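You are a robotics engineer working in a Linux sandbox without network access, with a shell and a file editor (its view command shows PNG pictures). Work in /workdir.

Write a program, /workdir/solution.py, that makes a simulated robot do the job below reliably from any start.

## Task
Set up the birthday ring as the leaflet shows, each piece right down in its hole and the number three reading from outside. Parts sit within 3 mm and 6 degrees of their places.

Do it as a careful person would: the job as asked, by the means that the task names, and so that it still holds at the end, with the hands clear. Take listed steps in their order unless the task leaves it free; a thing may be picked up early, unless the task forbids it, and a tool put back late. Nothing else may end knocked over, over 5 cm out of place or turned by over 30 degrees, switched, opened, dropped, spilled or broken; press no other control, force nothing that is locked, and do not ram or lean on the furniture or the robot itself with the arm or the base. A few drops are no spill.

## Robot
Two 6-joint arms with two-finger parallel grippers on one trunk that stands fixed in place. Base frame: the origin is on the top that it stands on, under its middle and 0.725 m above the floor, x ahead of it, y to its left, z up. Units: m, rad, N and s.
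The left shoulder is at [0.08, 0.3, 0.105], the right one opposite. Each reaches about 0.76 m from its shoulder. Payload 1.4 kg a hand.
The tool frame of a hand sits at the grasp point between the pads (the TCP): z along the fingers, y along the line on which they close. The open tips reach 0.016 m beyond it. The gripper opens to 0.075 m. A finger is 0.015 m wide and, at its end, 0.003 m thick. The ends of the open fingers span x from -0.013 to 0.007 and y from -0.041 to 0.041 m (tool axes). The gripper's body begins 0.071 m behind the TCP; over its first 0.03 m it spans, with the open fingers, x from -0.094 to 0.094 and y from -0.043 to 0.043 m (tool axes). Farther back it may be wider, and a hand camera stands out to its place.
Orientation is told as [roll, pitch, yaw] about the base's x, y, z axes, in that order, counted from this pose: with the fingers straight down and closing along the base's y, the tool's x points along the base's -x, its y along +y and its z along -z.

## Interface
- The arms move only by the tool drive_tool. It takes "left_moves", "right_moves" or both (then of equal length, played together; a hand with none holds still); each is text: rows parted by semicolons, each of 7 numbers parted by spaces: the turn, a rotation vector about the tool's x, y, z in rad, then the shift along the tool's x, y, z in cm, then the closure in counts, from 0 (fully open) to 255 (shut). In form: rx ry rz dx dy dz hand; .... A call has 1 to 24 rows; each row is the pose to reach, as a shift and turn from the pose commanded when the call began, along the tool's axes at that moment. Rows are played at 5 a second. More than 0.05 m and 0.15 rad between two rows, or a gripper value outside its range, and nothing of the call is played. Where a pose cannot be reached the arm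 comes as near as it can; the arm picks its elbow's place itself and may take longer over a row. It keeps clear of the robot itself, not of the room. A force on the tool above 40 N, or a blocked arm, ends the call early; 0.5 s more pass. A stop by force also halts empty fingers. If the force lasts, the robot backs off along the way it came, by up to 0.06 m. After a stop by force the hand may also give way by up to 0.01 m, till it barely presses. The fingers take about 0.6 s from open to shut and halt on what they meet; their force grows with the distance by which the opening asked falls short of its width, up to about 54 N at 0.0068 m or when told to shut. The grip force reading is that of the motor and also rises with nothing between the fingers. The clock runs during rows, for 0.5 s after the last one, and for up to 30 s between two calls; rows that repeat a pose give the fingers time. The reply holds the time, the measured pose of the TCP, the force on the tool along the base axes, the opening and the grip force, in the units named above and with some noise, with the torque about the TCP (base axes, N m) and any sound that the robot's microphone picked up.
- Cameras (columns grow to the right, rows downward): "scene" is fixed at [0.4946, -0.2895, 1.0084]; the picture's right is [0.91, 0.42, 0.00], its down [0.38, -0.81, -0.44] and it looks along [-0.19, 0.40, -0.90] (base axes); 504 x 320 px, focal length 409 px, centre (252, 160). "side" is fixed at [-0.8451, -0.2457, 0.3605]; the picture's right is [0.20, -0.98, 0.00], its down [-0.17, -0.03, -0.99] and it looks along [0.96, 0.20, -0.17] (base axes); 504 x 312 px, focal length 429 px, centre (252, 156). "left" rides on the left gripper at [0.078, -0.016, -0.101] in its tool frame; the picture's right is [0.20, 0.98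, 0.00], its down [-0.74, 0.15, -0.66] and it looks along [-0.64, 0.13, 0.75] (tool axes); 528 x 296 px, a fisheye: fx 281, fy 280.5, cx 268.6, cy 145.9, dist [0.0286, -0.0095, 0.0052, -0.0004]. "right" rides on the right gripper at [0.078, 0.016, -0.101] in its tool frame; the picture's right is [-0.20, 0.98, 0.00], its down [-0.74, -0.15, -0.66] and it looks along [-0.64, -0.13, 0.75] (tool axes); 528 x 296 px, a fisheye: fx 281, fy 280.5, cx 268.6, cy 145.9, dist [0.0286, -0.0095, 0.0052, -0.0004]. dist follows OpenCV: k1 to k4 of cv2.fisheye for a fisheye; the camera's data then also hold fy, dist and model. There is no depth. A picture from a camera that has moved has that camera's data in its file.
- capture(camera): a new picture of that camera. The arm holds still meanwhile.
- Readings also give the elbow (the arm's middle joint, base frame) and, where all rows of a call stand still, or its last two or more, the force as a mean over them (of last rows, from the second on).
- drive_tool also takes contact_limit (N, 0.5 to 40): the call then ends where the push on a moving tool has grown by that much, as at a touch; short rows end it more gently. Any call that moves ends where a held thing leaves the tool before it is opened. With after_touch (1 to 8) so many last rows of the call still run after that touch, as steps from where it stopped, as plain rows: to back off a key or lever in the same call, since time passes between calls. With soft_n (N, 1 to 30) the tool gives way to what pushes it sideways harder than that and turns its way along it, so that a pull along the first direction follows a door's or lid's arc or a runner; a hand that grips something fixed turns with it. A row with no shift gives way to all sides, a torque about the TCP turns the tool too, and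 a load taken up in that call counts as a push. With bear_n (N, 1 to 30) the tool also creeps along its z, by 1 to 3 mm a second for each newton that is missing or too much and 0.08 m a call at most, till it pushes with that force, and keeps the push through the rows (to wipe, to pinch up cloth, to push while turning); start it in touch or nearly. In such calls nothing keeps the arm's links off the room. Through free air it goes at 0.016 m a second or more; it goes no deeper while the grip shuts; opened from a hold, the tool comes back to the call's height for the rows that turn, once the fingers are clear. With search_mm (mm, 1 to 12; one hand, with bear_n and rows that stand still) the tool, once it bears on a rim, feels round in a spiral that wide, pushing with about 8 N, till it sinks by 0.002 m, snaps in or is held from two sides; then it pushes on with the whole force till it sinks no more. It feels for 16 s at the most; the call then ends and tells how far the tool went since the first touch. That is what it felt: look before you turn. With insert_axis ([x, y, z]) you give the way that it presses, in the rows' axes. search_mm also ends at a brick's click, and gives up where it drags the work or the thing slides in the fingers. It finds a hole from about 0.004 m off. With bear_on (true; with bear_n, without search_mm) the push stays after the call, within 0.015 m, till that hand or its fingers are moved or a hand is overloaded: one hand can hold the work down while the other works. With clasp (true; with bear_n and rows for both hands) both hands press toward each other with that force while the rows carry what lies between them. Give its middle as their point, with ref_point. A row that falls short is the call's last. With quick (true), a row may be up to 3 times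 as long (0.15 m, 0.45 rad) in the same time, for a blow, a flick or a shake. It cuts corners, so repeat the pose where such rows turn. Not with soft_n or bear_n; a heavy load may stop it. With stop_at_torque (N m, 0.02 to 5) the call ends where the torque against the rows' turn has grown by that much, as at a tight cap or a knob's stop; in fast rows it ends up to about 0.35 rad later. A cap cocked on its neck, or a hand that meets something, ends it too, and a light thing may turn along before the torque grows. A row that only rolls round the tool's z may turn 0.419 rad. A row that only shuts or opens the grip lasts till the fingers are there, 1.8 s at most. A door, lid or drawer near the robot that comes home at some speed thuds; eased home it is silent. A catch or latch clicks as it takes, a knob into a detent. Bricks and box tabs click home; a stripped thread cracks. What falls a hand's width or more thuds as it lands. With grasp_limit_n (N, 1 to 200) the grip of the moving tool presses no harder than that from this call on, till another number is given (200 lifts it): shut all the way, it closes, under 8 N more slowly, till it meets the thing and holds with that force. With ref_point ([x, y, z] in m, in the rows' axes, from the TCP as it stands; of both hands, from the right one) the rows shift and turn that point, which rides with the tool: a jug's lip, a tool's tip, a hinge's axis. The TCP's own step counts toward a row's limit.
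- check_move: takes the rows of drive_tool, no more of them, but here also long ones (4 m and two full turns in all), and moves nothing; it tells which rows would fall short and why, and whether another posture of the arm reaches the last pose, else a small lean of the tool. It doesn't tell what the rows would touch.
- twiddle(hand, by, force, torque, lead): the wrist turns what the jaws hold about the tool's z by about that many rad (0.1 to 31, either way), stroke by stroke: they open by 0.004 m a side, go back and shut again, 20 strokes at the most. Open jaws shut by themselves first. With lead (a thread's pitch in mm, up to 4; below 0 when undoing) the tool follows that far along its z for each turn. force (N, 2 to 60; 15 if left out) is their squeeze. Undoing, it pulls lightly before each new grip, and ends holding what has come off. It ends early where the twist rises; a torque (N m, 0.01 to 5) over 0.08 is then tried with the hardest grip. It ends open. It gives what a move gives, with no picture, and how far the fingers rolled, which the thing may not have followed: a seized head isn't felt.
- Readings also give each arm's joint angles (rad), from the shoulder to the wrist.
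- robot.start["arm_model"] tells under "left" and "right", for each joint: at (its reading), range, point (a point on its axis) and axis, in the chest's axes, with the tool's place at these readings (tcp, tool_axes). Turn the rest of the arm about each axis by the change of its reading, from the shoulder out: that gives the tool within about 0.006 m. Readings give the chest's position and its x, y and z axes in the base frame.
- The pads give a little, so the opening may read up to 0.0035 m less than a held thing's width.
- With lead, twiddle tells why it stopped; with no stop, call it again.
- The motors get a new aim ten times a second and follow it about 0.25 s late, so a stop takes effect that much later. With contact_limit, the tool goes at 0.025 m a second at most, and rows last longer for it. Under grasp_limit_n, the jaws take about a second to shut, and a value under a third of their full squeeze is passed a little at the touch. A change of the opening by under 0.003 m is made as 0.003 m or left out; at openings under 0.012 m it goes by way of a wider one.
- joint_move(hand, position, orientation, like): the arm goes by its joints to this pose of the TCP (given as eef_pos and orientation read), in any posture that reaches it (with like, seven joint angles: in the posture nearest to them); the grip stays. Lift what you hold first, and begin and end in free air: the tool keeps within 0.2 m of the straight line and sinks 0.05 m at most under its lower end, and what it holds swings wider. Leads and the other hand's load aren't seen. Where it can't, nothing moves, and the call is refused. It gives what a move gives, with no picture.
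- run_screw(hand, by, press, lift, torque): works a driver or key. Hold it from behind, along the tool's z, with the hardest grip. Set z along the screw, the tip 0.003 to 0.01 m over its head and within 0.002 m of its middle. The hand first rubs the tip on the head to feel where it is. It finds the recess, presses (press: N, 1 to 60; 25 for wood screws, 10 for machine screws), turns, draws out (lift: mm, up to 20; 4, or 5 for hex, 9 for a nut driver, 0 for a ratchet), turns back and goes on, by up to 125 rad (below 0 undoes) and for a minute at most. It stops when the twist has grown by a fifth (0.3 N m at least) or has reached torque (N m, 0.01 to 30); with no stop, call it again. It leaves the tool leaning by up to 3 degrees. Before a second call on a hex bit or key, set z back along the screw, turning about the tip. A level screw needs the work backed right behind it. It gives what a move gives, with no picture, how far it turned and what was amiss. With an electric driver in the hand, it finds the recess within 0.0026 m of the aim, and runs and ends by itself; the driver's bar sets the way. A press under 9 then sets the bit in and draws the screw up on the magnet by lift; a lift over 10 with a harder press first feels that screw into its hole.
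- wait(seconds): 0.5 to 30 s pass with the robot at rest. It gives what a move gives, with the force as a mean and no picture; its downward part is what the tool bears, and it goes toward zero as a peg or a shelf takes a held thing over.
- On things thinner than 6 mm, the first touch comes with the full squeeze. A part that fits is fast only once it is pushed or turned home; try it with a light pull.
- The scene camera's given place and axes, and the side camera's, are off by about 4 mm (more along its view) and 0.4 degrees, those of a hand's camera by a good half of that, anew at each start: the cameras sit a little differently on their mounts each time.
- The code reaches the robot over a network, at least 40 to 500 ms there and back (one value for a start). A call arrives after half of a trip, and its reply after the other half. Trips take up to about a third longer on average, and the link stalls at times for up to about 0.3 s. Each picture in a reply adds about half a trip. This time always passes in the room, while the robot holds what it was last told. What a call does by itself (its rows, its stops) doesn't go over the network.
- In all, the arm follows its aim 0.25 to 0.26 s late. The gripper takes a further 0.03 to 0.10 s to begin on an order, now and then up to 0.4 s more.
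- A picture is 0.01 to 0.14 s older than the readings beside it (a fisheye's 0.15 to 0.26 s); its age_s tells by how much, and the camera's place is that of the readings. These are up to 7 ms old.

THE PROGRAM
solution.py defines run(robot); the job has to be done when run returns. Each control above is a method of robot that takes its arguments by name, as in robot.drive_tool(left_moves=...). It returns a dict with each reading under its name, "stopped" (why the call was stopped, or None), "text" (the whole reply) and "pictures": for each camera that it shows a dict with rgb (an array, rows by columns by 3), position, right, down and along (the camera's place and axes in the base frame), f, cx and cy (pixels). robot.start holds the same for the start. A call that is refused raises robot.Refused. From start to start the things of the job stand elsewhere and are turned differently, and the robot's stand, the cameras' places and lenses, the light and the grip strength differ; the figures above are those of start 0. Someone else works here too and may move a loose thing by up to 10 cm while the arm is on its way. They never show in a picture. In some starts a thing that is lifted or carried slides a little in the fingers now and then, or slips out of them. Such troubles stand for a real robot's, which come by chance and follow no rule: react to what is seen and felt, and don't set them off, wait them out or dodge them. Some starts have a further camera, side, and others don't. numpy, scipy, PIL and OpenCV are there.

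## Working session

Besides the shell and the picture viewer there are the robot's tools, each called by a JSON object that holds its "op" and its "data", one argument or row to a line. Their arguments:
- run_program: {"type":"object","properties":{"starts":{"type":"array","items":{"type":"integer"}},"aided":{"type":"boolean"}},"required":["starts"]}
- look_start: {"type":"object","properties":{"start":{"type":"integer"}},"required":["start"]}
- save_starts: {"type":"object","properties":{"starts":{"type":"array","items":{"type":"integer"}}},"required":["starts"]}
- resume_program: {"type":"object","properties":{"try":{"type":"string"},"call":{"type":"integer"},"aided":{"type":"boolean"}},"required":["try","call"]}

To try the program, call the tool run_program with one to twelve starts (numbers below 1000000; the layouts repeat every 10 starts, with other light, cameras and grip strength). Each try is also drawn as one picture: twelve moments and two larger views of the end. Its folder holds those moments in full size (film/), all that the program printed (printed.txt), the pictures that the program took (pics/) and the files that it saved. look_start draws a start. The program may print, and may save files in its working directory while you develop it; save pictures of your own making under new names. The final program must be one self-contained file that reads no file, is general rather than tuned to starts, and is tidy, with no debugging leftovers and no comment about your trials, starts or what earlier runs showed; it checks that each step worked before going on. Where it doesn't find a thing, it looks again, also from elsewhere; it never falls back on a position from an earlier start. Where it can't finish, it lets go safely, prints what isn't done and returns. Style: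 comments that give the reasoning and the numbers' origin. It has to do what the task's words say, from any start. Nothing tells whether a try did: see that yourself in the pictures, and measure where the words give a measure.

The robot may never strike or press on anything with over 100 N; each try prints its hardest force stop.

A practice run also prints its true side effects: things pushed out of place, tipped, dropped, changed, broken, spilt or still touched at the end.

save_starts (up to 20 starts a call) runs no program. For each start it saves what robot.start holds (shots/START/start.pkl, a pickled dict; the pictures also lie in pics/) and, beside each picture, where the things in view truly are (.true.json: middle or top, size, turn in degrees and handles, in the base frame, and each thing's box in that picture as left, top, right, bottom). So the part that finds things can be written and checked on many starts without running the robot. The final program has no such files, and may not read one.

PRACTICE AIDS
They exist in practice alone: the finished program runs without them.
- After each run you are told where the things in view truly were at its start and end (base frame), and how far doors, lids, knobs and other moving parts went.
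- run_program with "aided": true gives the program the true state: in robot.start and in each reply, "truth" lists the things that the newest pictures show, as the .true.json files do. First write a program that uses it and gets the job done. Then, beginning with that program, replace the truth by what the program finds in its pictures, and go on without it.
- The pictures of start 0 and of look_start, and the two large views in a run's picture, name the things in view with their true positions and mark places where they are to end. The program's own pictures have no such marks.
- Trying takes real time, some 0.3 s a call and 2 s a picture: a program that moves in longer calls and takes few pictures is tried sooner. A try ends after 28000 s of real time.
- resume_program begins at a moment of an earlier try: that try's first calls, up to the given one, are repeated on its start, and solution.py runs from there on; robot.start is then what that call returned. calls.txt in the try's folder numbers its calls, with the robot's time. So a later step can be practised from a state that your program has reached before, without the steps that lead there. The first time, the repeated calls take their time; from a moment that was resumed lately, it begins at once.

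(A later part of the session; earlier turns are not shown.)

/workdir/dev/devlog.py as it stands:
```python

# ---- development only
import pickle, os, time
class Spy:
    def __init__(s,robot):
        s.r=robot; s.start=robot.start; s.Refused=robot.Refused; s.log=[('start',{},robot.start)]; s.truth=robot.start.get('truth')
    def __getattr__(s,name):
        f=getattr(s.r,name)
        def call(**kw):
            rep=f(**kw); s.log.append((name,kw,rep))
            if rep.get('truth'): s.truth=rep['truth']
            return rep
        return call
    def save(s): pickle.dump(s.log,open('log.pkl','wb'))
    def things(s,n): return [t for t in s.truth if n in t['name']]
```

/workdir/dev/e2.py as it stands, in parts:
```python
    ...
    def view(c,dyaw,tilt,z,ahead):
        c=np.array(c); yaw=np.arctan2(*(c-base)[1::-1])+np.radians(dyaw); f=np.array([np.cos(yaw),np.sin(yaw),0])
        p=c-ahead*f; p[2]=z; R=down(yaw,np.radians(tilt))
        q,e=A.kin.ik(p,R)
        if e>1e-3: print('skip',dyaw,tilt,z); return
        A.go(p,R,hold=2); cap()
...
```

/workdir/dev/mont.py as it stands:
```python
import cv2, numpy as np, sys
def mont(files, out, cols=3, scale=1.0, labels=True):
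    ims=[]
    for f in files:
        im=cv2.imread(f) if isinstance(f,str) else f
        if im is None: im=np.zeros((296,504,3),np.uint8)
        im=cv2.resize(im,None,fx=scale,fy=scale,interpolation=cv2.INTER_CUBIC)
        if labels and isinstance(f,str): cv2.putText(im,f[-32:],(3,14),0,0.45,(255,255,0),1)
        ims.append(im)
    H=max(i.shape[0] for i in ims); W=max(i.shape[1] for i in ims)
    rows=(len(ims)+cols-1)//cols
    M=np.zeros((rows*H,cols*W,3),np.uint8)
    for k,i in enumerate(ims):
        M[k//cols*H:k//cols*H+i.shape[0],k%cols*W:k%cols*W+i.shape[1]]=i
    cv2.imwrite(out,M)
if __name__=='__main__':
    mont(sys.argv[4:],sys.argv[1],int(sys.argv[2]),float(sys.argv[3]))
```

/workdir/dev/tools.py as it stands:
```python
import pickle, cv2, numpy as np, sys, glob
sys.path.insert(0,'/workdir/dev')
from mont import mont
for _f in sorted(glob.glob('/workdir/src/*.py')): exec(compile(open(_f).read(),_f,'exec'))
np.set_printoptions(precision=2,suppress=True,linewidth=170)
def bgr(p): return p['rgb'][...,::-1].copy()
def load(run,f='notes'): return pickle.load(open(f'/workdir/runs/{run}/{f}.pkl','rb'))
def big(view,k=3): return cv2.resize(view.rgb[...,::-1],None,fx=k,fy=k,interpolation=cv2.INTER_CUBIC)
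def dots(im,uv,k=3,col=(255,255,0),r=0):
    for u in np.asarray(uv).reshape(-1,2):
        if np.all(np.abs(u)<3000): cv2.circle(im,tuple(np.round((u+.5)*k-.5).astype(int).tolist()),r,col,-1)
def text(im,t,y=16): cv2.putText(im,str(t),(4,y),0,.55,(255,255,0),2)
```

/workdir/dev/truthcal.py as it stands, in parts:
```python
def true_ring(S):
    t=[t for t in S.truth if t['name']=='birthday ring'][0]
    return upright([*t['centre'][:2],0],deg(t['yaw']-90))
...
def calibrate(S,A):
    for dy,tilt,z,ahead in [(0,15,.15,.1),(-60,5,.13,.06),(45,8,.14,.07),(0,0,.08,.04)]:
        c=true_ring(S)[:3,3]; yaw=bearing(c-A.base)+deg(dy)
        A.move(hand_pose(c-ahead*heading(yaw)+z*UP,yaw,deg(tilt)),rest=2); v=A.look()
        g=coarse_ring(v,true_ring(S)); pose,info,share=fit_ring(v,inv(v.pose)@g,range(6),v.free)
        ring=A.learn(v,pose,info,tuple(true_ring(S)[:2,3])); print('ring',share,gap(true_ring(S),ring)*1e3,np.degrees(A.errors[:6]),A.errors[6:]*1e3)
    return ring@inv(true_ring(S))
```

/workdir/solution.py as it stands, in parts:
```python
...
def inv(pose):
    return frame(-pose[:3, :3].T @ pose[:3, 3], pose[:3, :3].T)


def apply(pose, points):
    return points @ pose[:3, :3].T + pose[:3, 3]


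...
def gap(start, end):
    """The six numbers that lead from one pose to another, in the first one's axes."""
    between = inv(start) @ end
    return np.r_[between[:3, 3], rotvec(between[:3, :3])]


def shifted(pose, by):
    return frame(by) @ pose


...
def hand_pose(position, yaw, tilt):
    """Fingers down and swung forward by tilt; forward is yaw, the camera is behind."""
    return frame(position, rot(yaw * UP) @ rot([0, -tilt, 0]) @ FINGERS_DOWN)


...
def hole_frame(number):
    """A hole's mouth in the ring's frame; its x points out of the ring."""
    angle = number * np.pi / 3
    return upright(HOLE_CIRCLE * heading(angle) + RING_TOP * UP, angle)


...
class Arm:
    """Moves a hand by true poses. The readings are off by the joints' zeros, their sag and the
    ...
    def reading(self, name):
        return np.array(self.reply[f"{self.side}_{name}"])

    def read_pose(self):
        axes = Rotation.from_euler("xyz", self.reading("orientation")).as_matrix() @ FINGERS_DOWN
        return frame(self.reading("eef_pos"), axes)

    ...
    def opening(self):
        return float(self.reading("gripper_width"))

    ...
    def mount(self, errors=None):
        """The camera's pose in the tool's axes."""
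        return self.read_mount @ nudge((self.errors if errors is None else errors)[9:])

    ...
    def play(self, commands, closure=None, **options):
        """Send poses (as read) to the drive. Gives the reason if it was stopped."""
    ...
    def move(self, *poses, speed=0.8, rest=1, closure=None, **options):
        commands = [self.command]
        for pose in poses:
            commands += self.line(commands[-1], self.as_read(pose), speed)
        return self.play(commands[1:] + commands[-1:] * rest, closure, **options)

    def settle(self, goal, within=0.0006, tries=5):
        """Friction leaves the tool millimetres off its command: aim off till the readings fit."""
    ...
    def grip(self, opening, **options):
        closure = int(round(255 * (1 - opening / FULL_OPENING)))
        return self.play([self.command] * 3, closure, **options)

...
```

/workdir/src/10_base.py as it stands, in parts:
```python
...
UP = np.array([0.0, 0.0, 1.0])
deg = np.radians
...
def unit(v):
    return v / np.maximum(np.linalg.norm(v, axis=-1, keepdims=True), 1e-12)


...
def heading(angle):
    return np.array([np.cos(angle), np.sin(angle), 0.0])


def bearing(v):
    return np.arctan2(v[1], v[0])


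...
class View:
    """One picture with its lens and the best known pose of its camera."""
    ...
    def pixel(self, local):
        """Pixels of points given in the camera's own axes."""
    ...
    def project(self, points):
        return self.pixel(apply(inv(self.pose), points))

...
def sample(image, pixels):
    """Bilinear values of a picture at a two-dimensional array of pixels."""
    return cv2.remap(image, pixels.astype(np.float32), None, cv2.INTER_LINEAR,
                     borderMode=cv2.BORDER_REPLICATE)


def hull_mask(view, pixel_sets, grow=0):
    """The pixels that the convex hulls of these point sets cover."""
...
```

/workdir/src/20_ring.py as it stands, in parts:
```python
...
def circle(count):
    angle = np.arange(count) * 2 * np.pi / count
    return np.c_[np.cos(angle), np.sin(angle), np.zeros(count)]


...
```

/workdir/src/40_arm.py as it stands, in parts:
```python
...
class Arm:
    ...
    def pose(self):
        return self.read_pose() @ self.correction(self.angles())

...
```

View /workdir/v/a.png

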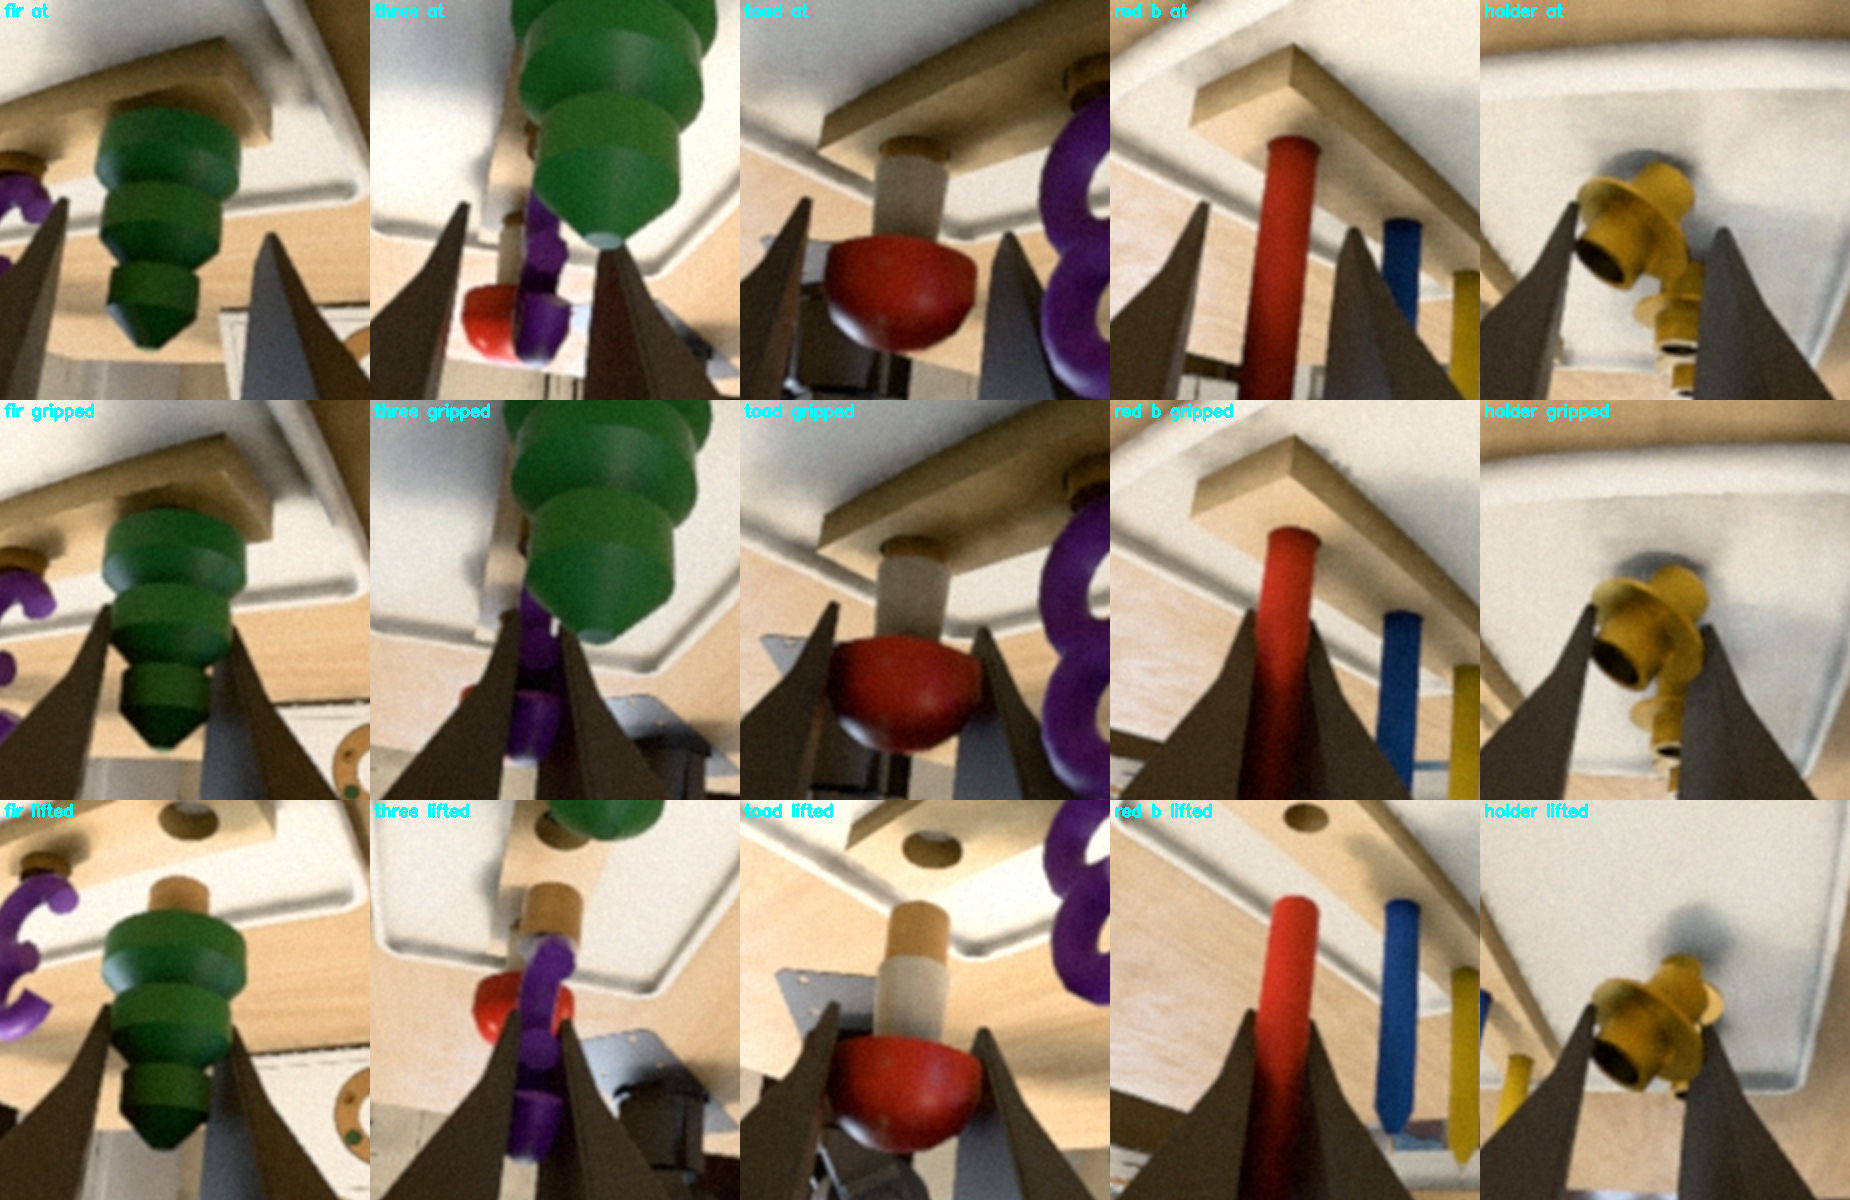

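```bash
cd /workdir; python3 - <<'E'
exec(open('dev/tools.py').read())
N={n[0]:n for n in load('006_start1')}; ims=[]
def rect(tag,posetag,name,k=0,face=None,H=.1):
    v=View(N[tag][1]); v.pose=N[posetag][2]; t=[t for t in N[posetag][5] if name in t['name']][k]
    c=np.r_[t['centre'][:2],0.005]; a=bearing(c-v.pose[:3,3])+np.pi/2 if face is None else deg(t['yaw'])
    u,z=np.meshgrid(np.arange(-.022,.022,1/8000),np.arange(H,-.01,-1/8000))
    im=cv2.remap(v.rgb[...,::-1].copy(),v.project(c+u[...,None]*heading(a)+z[...,None]*UP).astype(np.float32),None,cv2.INTER_CUBIC)
    im=(255*(im/255)**.7).astype(np.uint8)
    for zz in range(0,100,10):
        y=int((H-zz/1000)*8000); cv2.putText(im,str(zz),(0,y),0,.45,(255,0,0),1); im[y,::4]=(255,255,0)
    for uu in range(-20,21,10): im[::4,int((uu+22)*8)]=(255,255,0)
    return im
ims=[rect('fir lifted','fir gripped','fir'),rect('fir at','fir at','fir'),rect('toad lifted','toad gripped','toad'),rect('toad at','toad at','toad'),rect('fir far','fir far','three',face=1)]
mont(ims,'v/a.png',5,1)
ims=[rect('red b far','red b far','blue'),rect('red b lifted','red b lifted','blue'),rect('holder far','holder far','holder',2),rect('red b far','red b far','holder',2),rect('toad at','toad at','three',face=1)]
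mont(ims,'v/b.png',5,1)
E
```

```text
(no output)
```

View /workdir/v/a.png

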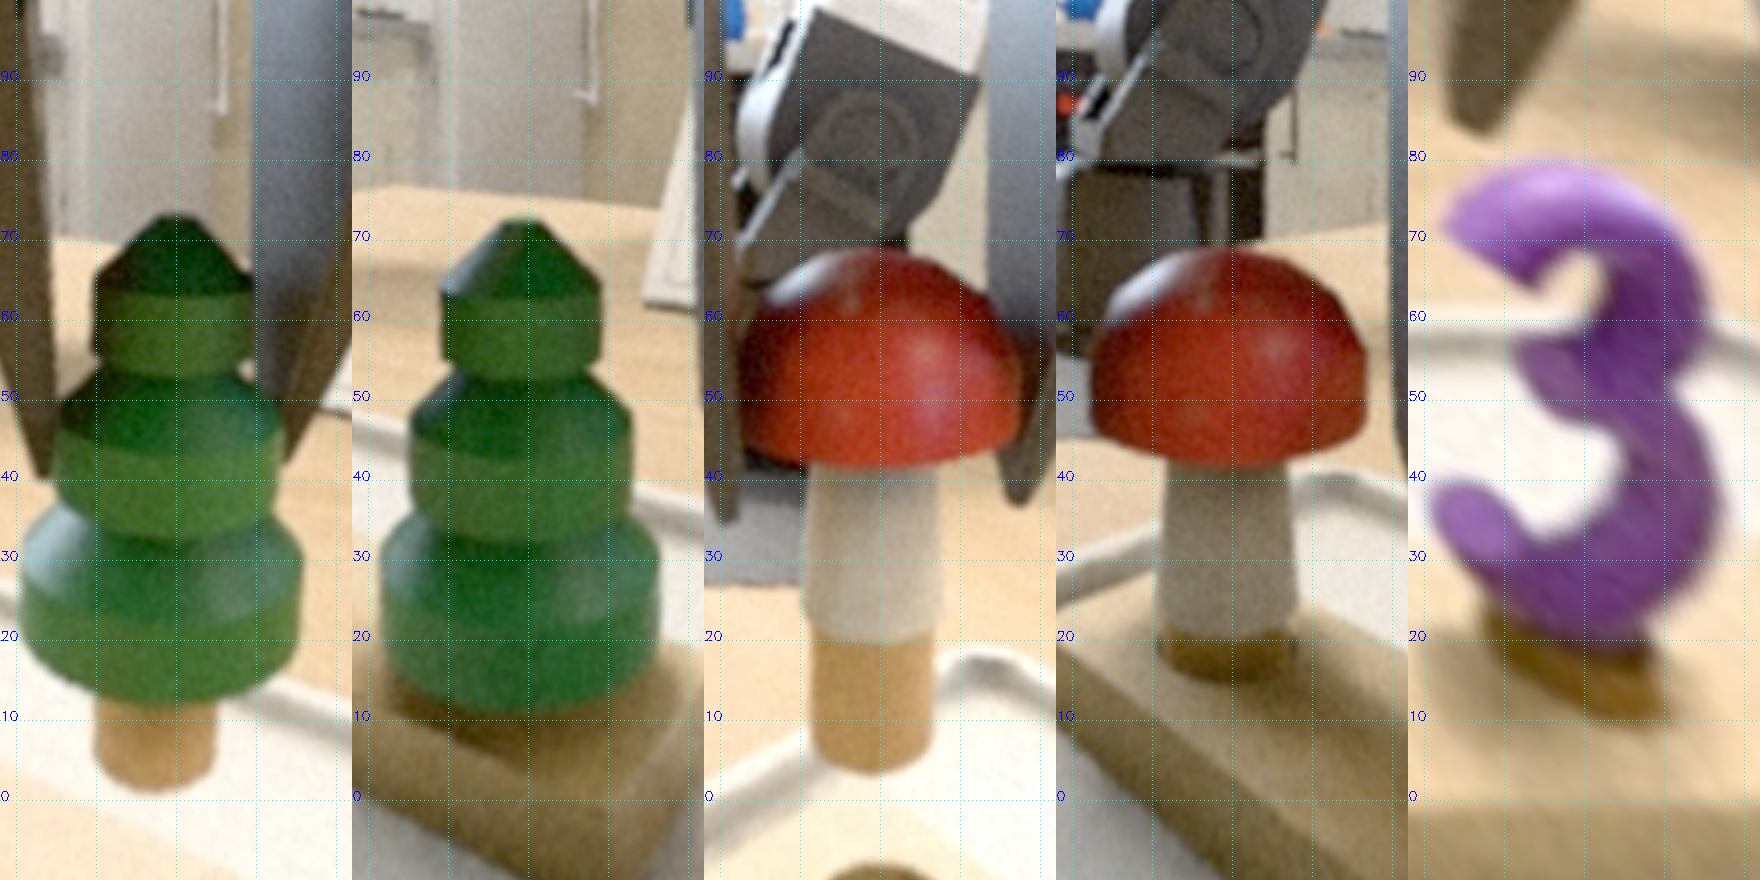

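View /workdir/v/b.png

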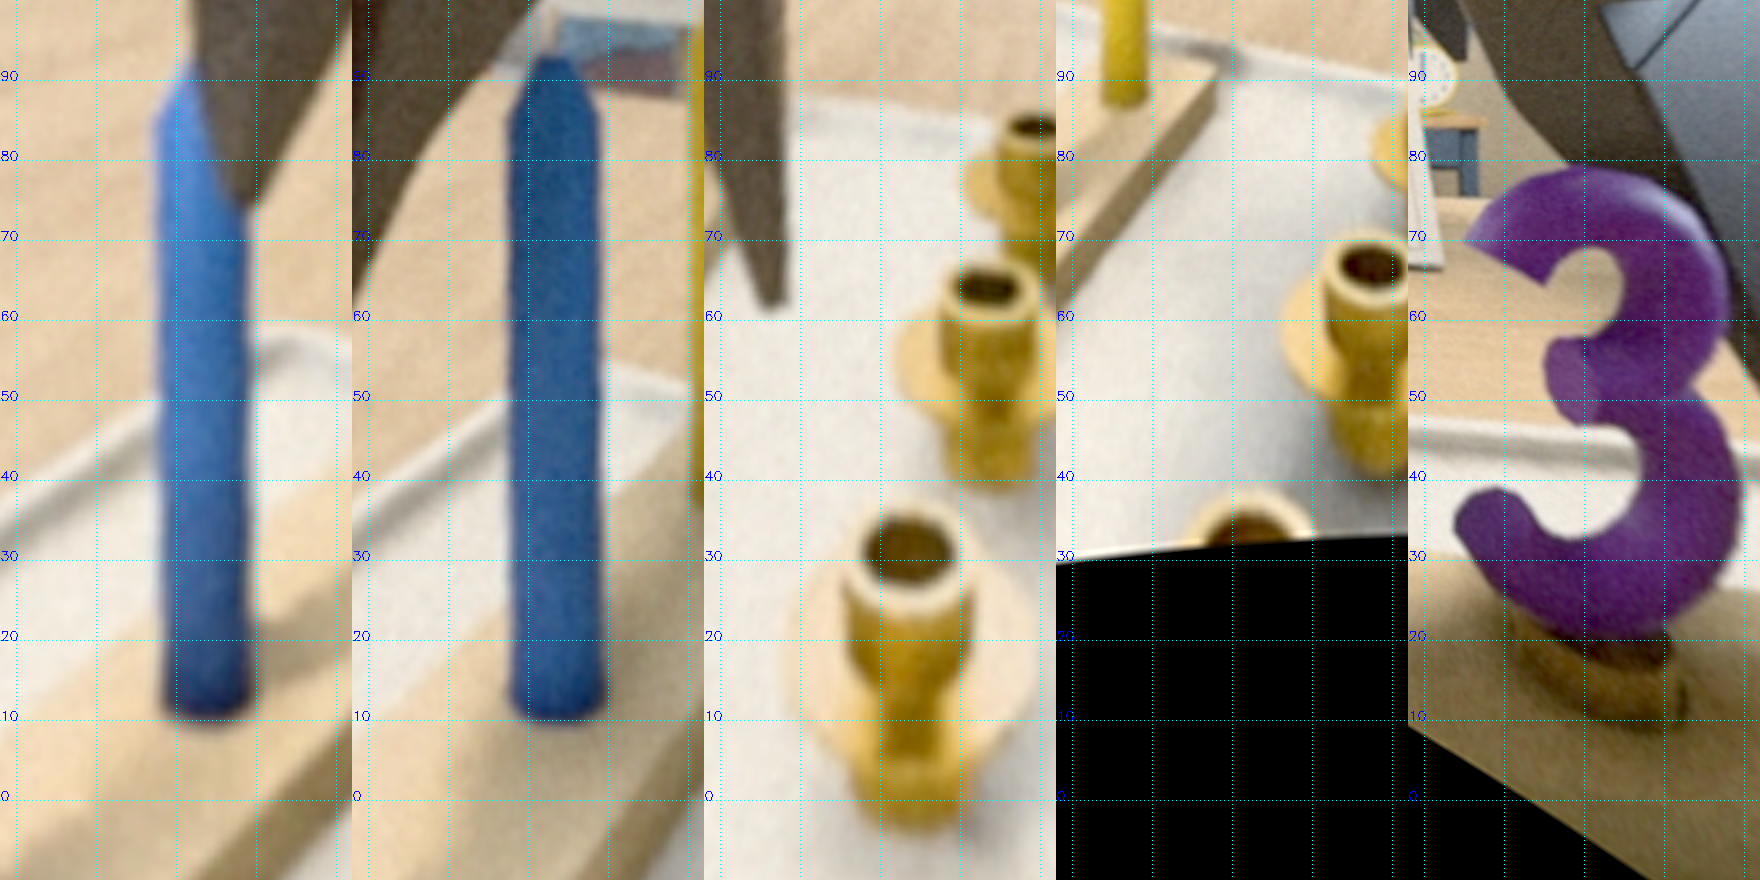

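```bash
cd /workdir; cat > dev/e5.py <<'E'

def run(robot):
    np.set_printoptions(precision=1,suppress=True,linewidth=170)
    S=Spy(robot); A=Arm(S,'left'); notes=[]; rng=np.random.default_rng(1)
    try:
        A.move(hand_pose(A.pose()[:3,3]+[-.03,0,.03],0,.3))
        W=calibrate(S,A)
        def look(tag):
            v=A.look(); notes.append((tag,v.lens,inv(W)@v.pose,A.mount(),A.opening(),S.truth)); return v
        def high(z=.15):
            here=A.pose(); A.move(hand_pose(np.r_[here[:2,3],z],bearing(-here[:,0]),max(.25,np.arccos(-here[2,2]))))
        for name,k,z,dy,tilt,hole,H in [('holder',2,.038,25,12,1,.029),('holder',1,.038,25,15,3,.029),('holder',0,.038,25,20,5,.029),('fir',0,.056,-30,10,2,.069),('toad',0,.058,-30,10,4,.063),('three',0,.065,-48,5,0,.076),('red b',0,.05,0,20,1,.092),('yellow',0,.05,0,22,3,.092),('blue',0,.05,0,22,5,.092)]:
            th=lambda:S.things(name)[k]
            t=th(); c=apply(W,np.r_[t['centre'][:2],z]); yaw=bearing(c-A.base)+deg(dy)
            if name=='three': yaw=deg(t['yaw'])+bearing(W[:,0])
            G=hand_pose(c,yaw,deg(tilt)); 
            if name=='holder': G=shifted(G,-.011*np.sin(deg(tilt))*heading(yaw))
            up=lambda h:shifted(G,h*UP)
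            high(.13); A.move(shifted(up(.065),-.03*heading(yaw)),rest=2,closure=80); look(name+' far')
            A.move(up(.03),speed=.4); A.settle(up(.03),.001); A.move(up(.0),speed=.2); A.settle(G); look(name+' at')
            A.grip(0); look(name+' gripped')
            A.move(up(.03),speed=.2,rest=2); look(name+' lifted'); print(name,A.opening(),th()['tilt'])
            high(.13)
            foot=lambda:np.array(th()['centre'])-H/2*UP
            target=(true_ring(S)@hole_frame(hole))[:3,3]+(.0135 if H>.09 else 0)*UP
            yaw2=bearing(target-A.base) if name!='three' else bearing(true_ring(S)[:,0])-np.pi/2
            P=hand_pose(target+(z-.005+.03)*UP,yaw2,deg(tilt)); A.move(shifted(P,.04*UP),P,rest=2); look(name+' over')
            a=rng.uniform(0,7); off=.0015*heading(a)
            for h in (.008,.003,.003):
                P=shifted(A.pose(),target+off+h*UP-foot()); P[:3,:3]=hand_pose(c,yaw2,deg(tilt))[:3,:3]; A.move(P,speed=.2); A.settle(P); look(name+' hover')
            print(' hover',(foot()-target)*1e3,th()['tilt']); p0=A.pose(); r0=true_ring(S); t0=A.reply['time']
            ax=A.command[:3,:3].T@-UP
            st=A.play([A.command]*2,bear_n=10,search_mm=4,insert_axis=[round(float(x),4) for x in ax])
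            print(' ->',st,'|',[l for l in A.reply['text'].split('\n') if not l.startswith(('left','right','chest','time'))],round(A.reply['time']-t0,1))
            look(name+' in'); print(' in',(foot()-target)*1e3,th()['tilt'],'moved',(A.pose()-p0)[:3,3]*1e3,'ring',gap(r0,true_ring(S))*1e3,A.reading('ft_force'))
            A.command=A.read_pose()
            A.grip(min(.075,A.opening()+.02)); A.move(shifted(A.pose(),.06*UP),speed=.3); look(name+' back'); print(' end',(foot()-target)*1e3,th()['tilt'],th()['yaw'],th()['foot_top_z'])
    finally:
        S.save(); pickle.dump(notes,open('notes.pkl','wb'))
E
sed -i "s/; print('ring',share.*$//" dev/truthcal.py
cat src/*.py dev/devlog.py dev/truthcal.py dev/e5.py > solution.py
```

```text
(no output)
```

{"op": "run_program", "data": {
  "starts": [1],
  "aided": true
}}

```text
start 1: the program ran to its end; ended at 554 s after 424 calls; force stops 0; side effects: none; picture: runs/007_start1/film.png
truly, at the start (base frame, m): birthday ring middle [0.308, 0.127, 0.01], turned -140.0 degrees; candle holder middle [0.515, 0.388, 0.02], turned -45.0 degrees; red birthday candle middle [0.496, 0.255, 0.051], turned -45.0 degrees; candle holder middle [0.477, 0.35, 0.02], turned -45.0 degrees; yellow birthday candle middle [0.572, 0.332, 0.051], turned -45.0 degrees; candle holder middle [0.439, 0.312, 0.02], turned -45.0 degrees; blue birthday candle middle [0.534, 0.293, 0.051], turned -45.0 degrees; wooden number three middle [0.137, -0.047, 0.043], turned -135.0 degrees; wooden fir tree middle [0.176, -0.008, 0.04], turned -135.0 degrees; wooden toadstool middle [0.1, -0.084, 0.037], turned -135.0 degrees; candle tray middle [0.506, 0.322, 0.009], turned -135.0 degrees; birthday ring leaflet middle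 [0.487, -0.151, 0.133], turned -133.0 degrees; figure tray middle [0.138, -0.046, 0.009], turned -135.0 degrees
truly, at the end (base frame, m): birthday ring middle [0.293, 0.121, 0.01], turned -133.0 degrees; candle holder middle [0.318, 0.2, 0.028], turned -117.0 degrees; red birthday candle middle [0.318, 0.137, 0.006], turned -149.0 degrees; candle holder middle [0.355, 0.062, 0.02], turned -102.0 degrees; yellow birthday candle middle [0.337, -0.042, 0.006], turned 69.0 degrees; candle holder middle [0.211, 0.097, 0.02], turned -105.0 degrees; blue birthday candle middle [0.34, 0.199, 0.065], turned -60.0 degrees; wooden number three middle [0.262, 0.247, 0.007], turned -79.0 degrees; wooden fir tree middle [0.268, -0.019, 0.016], turned 45.0 degrees; wooden toadstool middle [0.507, 0.085, 0.015], turned -84.0 degrees; candle tray middle [0.509, 0.313, 0.009], turned -135.0 degrees; birthday ring leaflet middle [0.487, -0.151, 0.133], turned -133.0 degrees; figure tray middle [0.138, -0.05, 0.009], turned -134.0 degrees
.4
 in [-0.6  2.1  0.5] 2 moved [-2.2  2.1 -4.3] ring [0. 0. 0. 0. 0. 0.] [-1.8  0.4 11.1]
 end [-1.6 -6.9 -4.5] 45 -126.0 [0.004, 0.054]
holder 0.0285 3
 hover [1.9 1.1 2.5] 2
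 -> None | ['the left tool went since the first touch: [0.0001, 0.0004, -0.0004]'] 17.3
 in [0.9 1.1 0.5] 4 moved [-2.2  2.  -3.6] ring [0. 0. 0. 0. 0. 0.] [ 1.6 -0.9  9.4]
 end [-4.1 -3.9 -4.5] 27 -85.0 [0.006, 0.052]
fir 0.0274 1
 hover [1.1 0.9 3.5] 1
 -> None | ['the left tool went since the first touch: [-0.0001, 0.0001, -0.0002]'] 17.7
 in [0.1 2.9 0.5] 1 moved [-1.6  1.5 -4.9] ring [0. 0. 0. 0. 0. 0.] [-3.6  3.9  8. ]
 end [  1.1 -56.1 -37.5] 102 66.0 [-0.013, 0.045]
toad 0.0344 0
 hover [0.3 0.2 3.5] 1
 -> None | ['the left tool went since the first touch: [-0.0002, 0.0, -0.0004]'] 17.7
 in [-2.7  2.2  0.5] 0 moved [-2.8  0.9 -5.5] ring [0. 0. 0. 0. 0. 0.] [-4.4  2.1  8.6]
 end [115.3 -56.8 -35.5] 76 -84.0 [-0.011, 0.041]
three 0.0096 12
 hover [-0.4  0.9  3. ] 9
 -> None | ['the left tool went since the first touch: [0.0, 0.0001, -0.0002]'] 17.5
 in [-1.4  0.9  0. ] 9 moved [-0.9  1.1 -4.3] ring [0. 0. 0. 0. 0. 0.] [1.4 0.3 8.4]
 end [  8.6  54.9 -50. ] 93 -79.0 [-0.004, 0.018]
red b 0.0111 1
 hover [ 5.7 -8.2  5.5] 14
 -> stopped in row 2 (left hand): it sank and bears again, or is held from two sides; the commanded pose is now the measured one | ['the left tool went since the first touch: [-0.0058, 0.0208, -0.0192]', 'stopped in row 2 (left hand): it sank and bears again, or is held from two sides; the commanded pose is now the measured one'] 5.2
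 in [ -0.3  11.8 -14.5] 17 moved [ -6.   19.  -15.4] ring [0. 0. 0. 0. 0. 0.] [-1.  -0.3  2.8]
 end [ 94.7  27.8 -72.5] 90 -151.0 [-0.001, 0.013]
yellow 0.0107 2
 hover [-3.6  2.1  3.5] 8
 -> stopped in row 2 (left hand): it sank and bears again, or is held from two sides; the commanded pose is now the measured one | ['the left tool went since the first touch: [-0.0061, -0.0026, -0.0068]', 'stopped in row 2 (left hand): it sank and bears again, or is held from two sides; the commanded pose is now the measured one'] 13.6
 in [-11.6   1.1 -14.5] 22 moved [ -9.2  -0.4 -19.2] ring [0. 0. 0. 0. 0. 0.] [ 3.6 -2.9  5.1]
 end [ -25.6 -102.9  -72.5] 90 69.0 [-0.001, 0.014]
blue 0.0107 1
 hover [-2.5 -2.4  2.5] 1
 -> None | ['the left tool went since the first touch: [0.0001, 0.0005, -0.0001]'] 18.3
 in [ -0.5  -2.4 -13.5] 3 moved [  0.4   0.3 -17.1] ring [0. 0. 0. 0. 0. 0.] [-4.7  0.9 10. ]
 end [ -0.5  -3.4 -13.5] 1 -60.0 [0.019, 0.111]
```

```bash
cd /workdir; head -9 runs/007_start1/printed.txt | cut -c1-250; python3 - <<'E'
exec(open('dev/tools.py').read())
N=load('007_start1'); ims=[]
prev=None
for i,(tag,lens,pose,mount,op,truth) in enumerate(N):
    if tag.endswith(' in'):
        for n in (N[i-1],N[i]):
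            v=View(n[1]); im=big(v,2)[:360,370:740].copy(); text(im,n[0]); ims.append(im)
mont([ims[2*i+j] for j in range(2) for i in (0,1,3,4,5)],'v/a.png',5,1)
E
```

```text
holder 0.0281 1
 hover [-1.3 -1.2  3.5] 1
 -> None | ['the left tool went since the first touch: [-0.0001, -0.0002, 0.0]'] 17.9
 in [-4.3  0.8  0.5] 0 moved [-2.3  2.4 -4.4] ring [0. 0. 0. 0. 0. 0.] [-2.7  1.6 10. ]
 end [ 4.7 -2.2 -4.5] 40 -109.0 [0.007, 0.05]
holder 0.0285 4
 hover [1.4 1.1 2.5] 3
 -> None | ['the left tool went since the first touch: [-0.0004, -0.0003, -0.0005]'] 17.4
 in [-0.6  2.1  0.5] 2 moved [-2.2  2.1 -4.3] ring [0. 0. 0. 0. 0. 0.] [-1.8  0.4 11.1]
```

View /workdir/v/a.png

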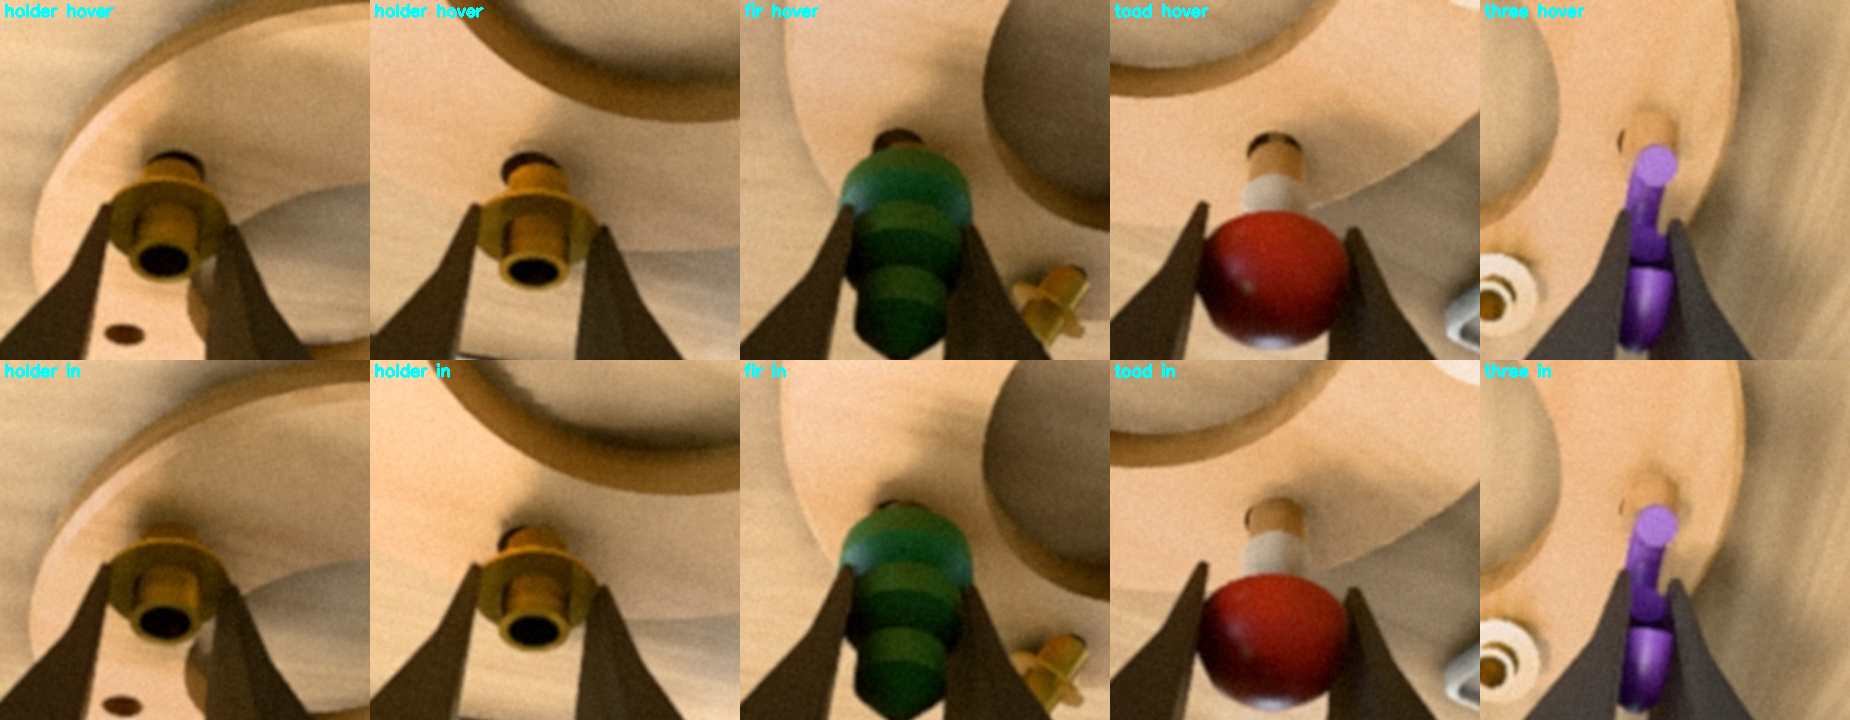

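```bash
cd /workdir; cat > src/25_shapes.py <<'E'


# ---------------------------------------------------------------- the pieces
# Shapes measured from close pictures (mm). A piece's frame has its origin in the middle of its
# foot and z along its axis. Each is a union of convex parts.

def turned(*profile):
    """A convex part from (radius, height) pairs."""
    return np.vstack([radius * circle(40) + height * UP for radius, height in profile]) / 1000


def bent_rod(middle, bend, first, last, radius):
    """Convex stretches of a round rod bent in the x-z plane, between two angles (degrees)."""
    section, rims = circle(20) * radius, []
    for angle in deg(np.linspace(first, last, 11)):
        outward = np.array([np.cos(angle), 0, np.sin(angle)])
        rims.append([middle[0], 0, middle[1]] + (bend + section[:, :1]) * outward + section[:, 1:2] * [0, 1, 0])
    return [np.vstack(pair) / 1000 for pair in zip(rims, rims[1:])]


class Shape:
    """coloured: the parts in the piece's own colour; plain: the others."""

    def __init__(self, coloured, plain=(), mouth=None):
        self.parts = list(coloured) + list(plain)
        self.coloured = len(coloured)
        self.mouth = mouth
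        self.height = max(part[:, 2].max() for part in self.parts)
        self.radius = max(np.hypot(*part[:, :2].T).max() for part in self.parts)
        self.middle = np.mean([part.mean(axis=0) for part in coloured], axis=0)

    def mask(self, view, pose, grow=0, coloured_only=False):
        parts = self.parts[:self.coloured] if coloured_only else self.parts
        return hull_mask(view, [view.pixel(apply(pose, part)) for part in parts], grow)

    def outline(self, view, pose, spacing=1.5):
        """Points of the silhouette (piece's axes), their pixels, outward normals in the picture
        and the part of each; -1 marks the rim of the dark mouth."""
        parts = list(self.parts)
        if self.mouth is not None and inv(pose)[2, 3] > self.height + 0.03:
            parts.append(self.mouth)
        hulls, found = [], []
        for index, part in enumerate(parts):
            local = apply(pose, part)
            flat = (local[:, :2] / np.maximum(local[:, 2:], 0.01) * view.focal[0]).astype(np.float32)
            loop = cv2.convexHull(flat, returnPoints=False).ravel()
            loop = np.r_[loop, loop[0]]
            sides = np.diff(flat[loop], axis=0)
            run = np.r_[0, np.cumsum(np.linalg.norm(sides, axis=1))]
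            at = np.arange(0.3, run[-1], spacing)
            side = np.searchsorted(run, at) - 1
            share = ((at - run[side]) / (run[side + 1] - run[side]))[:, None]
            first, second = part[loop[side]], part[loop[side + 1]]
            found.append((first + share * (second - first), unit(second - first),
                          flat[loop[side]] + share * sides[side], np.full(len(at), index)))
            outward = unit(np.c_[sides[:, 1], -sides[:, 0]])
            hulls.append((outward, np.sum(outward * flat[loop[:-1]], axis=1)))
        points, along, flat, owner = (np.concatenate(x) for x in zip(*found))
        keep = np.ones(len(points), bool)
        for index, (outward, limit) in enumerate(hulls[:len(self.parts)]):
            keep &= (owner == index) | (owner == len(self.parts)) | ((flat @ outward.T - limit).max(axis=1) > 0.02)
        points, along, owner = points[keep], along[keep], owner[keep]
        pixels = view.pixel(apply(pose, points))
        along = unit(view.pixel(apply(pose, points + 1e-4 * along)) - pixels)
        return points, pixels, np.c_[along[:, 1], -along[:, 0]], np.where(owner == len(self.parts), -1, owner)


PEG = turned((8, 0), (8, 16))
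HOLDER = Shape([turned((8, 0), (8, 15.5)), turned((16, 15.5), (16, 17)), turned((8.5, 17), (8.5, 29))],
               mouth=turned((6.4, 29)))
CANDLE = Shape([turned((6, 0), (6, 82), (2.5, 89))])
TREE = Shape([turned((18, 16), (18, 27), (11, 33)), turned((14.3, 33), (14.3, 44), (8, 51)),
              turned((10.3, 51), (10.3, 61), (2, 69))], [PEG])
TOADSTOOL = Shape([turned((17.5, 41), (17.5, 50), (14, 57), (8, 61.5), (1, 63))],
                  [PEG, turned((9, 16), (8, 41))])
# The three reads the right way from its -y side.
THREE = Shape(bent_rod((0, 34), 13, -170, 100, 5.2) + bent_rod((0, 59), 11.5, -100, 150, 5.2), [PEG])
E
python3 - <<'E'
exec(open('dev/tools.py').read())
import json
SH={'candle holder':HOLDER,'red birthday candle':CANDLE,'blue birthday candle':CANDLE,'yellow birthday candle':CANDLE,'wooden fir tree':TREE,'wooden toadstool':TOADSTOOL,'wooden number three':THREE}
import collections
st=collections.defaultdict(list)
for s in [0,1,2,3,4,5,6,7,8,19,10,11,12,13,14,15,16,17]:
    d=pickle.load(open(f'shots/{s}/start.pkl','rb')); v=View(d['pictures']['scene']); hsv=cv2.cvtColor(v.rgb.astype(np.float32)/255,cv2.COLOR_RGB2HSV)
    T=json.load(open(f'shots/{s}/pics/000_scene.true.json'))['things']; line=f'{s:2d}'
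    for n in ['candle holder','yellow birthday candle','red birthday candle','blue birthday candle','wooden fir tree','wooden number three','birthday ring','figure tray','table']:
        t=[t for t in T if t['name']==n and 'box' in t]
        if n=='table':
            r=[t for t in T if t['name']=='birthday ring'][0]; u=v.project(np.array(r['centre'])+.14*circle(30)); px=sample(hsv,u[None])[0]
        elif not t: line+=' '*14; continue
        elif n=='birthday ring':
            u=v.project(np.array(t[0]['centre'])+.1*circle(30)+.009*UP); px=sample(hsv,u[None])[0]
        elif n=='figure tray':
            u=v.project(np.array(t[0]['centre'])+.04*heading(deg(t[0]['yaw']+90))+.005*circle(30)); px=sample(hsv,u[None])[0]
        else:
            b=t[0]['box']; px=hsv[max(0,b[1]-2):b[3]+3,b[0]-2:b[2]+3].reshape(-1,3)
            if 'yellow' in n: px=px[(px[:,0]>40)&(px[:,0]<70)]
            if 'blue' in n or 'three' in n or 'fir' in n: px=px[(px[:,0]>70)&(px[:,0]<330)]
            if len(px)<5: line+=' '*14; continue
            px=px[np.argsort(-px[:,1])[:20]]
        m=np.median(px,0); line+=' |%3d %.2f %.2f'%tuple(m)
    print(line)
E
```

```text
 0 | 26 1.00 0.23 | 44 0.89 0.72 | 12 0.92 0.54 |216 0.73 0.55 | 94 0.66 0.28 |286 0.69 0.33 | 31 0.52 0.93 | 36 0.15 0.95 | 33 0.45 0.71
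 1 | 40 1.00 0.29                                           | 93 0.72 0.24 |302 0.47 0.45 | 30 0.41 0.99 | 40 0.15 0.99 | 33 0.40 0.88
 2 | 39 0.80 0.36               | 13 0.85 0.62 |219 0.55 0.56 | 91 0.59 0.30 |290 0.48 0.49 | 29 0.43 0.84 | 37 0.16 0.85 | 33 0.44 0.76
 3 | 38 0.83 0.54 | 45 0.64 0.87 | 12 0.75 0.73 |221 0.52 0.63 |129 0.48 0.52 |274 0.47 0.63 | 32 0.37 0.99 | 49 0.07 0.99 | 35 0.36 0.87
 4 | 29 1.00 0.23 | 42 0.72 0.88 | 12 0.93 0.46 |223 0.42 0.44 | 90 0.76 0.20 |304 0.49 0.37 | 29 0.51 0.92 | 36 0.19 0.97 | 32 0.47 0.61
 5 | 40 0.67 0.88 | 44 0.75 0.76 | 13 0.82 0.65 |222 0.53 0.49 |101 0.61 0.32 |284 0.65 0.38 | 34 0.43 1.00 | 59 0.08 1.00 | 33 0.41 0.85
 6 | 34 0.75 0.71               | 13 0.78 0.88 |220 0.45 0.71 | 92 0.56 0.48 |302 0.47 0.61 | 37 0.41 1.00 | 59 0.14 1.00 | 32 0.48 1.00
 7 | 36 0.66 0.68                                           | 92 0.49 0.44 |311 0.31 0.71 | 29 0.39 1.00 | 43 0.12 1.00 | 32 0.42 0.96
 8 | 37 0.90 0.39 | 42 0.75 0.85 | 11 0.83 0.69 |223 0.46 0.52 |102 0.51 0.37 |289 0.52 0.48 | 29 0.43 0.93 | 33 0.15 0.94 | 31 0.43 0.81
19 | 35 0.92 0.45 | 41 0.72 0.90 | 11 0.79 0.80 |221 0.48 0.60 | 95 0.52 0.37 |295 0.47 0.48 | 28 0.47 0.97 | 30 0.19 0.96 | 30 0.47 0.80
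10 | 38 0.72 0.57 | 45 0.77 0.80 | 11 0.84 0.76 |219 0.61 0.55 |102 0.55 0.39 |280 0.56 0.53 | 32 0.45 0.97 | 43 0.14 0.98 | 35 0.42 0.81
11 | 39 0.96 0.23                                           |125 0.47 0.36 |280 0.44 0.58 | 29 0.32 0.92 | 37 0.07 0.92 | 32 0.31 0.83
12 | 35 1.00 0.39               | 13 0.89 0.70 |223 0.48 0.46 | 87 0.63 0.34 |296 0.55 0.44 | 29 0.51 0.93 | 35 0.21 0.95 | 33 0.48 0.77
13 | 38 0.82 0.31 | 45 0.79 0.81 | 12 0.89 0.56 |220 0.58 0.47 | 99 0.62 0.32 |284 0.58 0.38 | 30 0.46 0.90 | 37 0.12 0.90 | 33 0.41 0.73
14 | 37 1.00 0.32 | 43 0.80 0.73 | 11 0.84 0.69 |219 0.58 0.53 | 92 0.59 0.32 |287 0.50 0.48 | 32 0.50 0.79 | 40 0.15 0.92 | 34 0.45 0.59
15 | 29 1.00 0.28 | 43 0.90 0.56 |  9 1.00 0.40 |219 0.63 0.38 | 86 0.78 0.20 |306 0.80 0.18 | 28 0.43 0.82 | 35 0.17 0.81 | 31 0.45 0.73
16 | 36 0.92 0.21 | 46 0.89 0.71 | 12 0.95 0.48 |218 0.65 0.51 |105 0.87 0.15 |279 0.63 0.40 | 30 0.45 0.92 | 37 0.10 0.94 | 33 0.38 0.73
17 | 18 1.00 0.13 | 43 0.89 0.53 | 11 1.00 0.37 |217 0.78 0.41 | 97 0.82 0.16 |284 0.94 0.20 | 28 0.45 0.89 | 24 0.11 0.90 | 29 0.39 0.67
```

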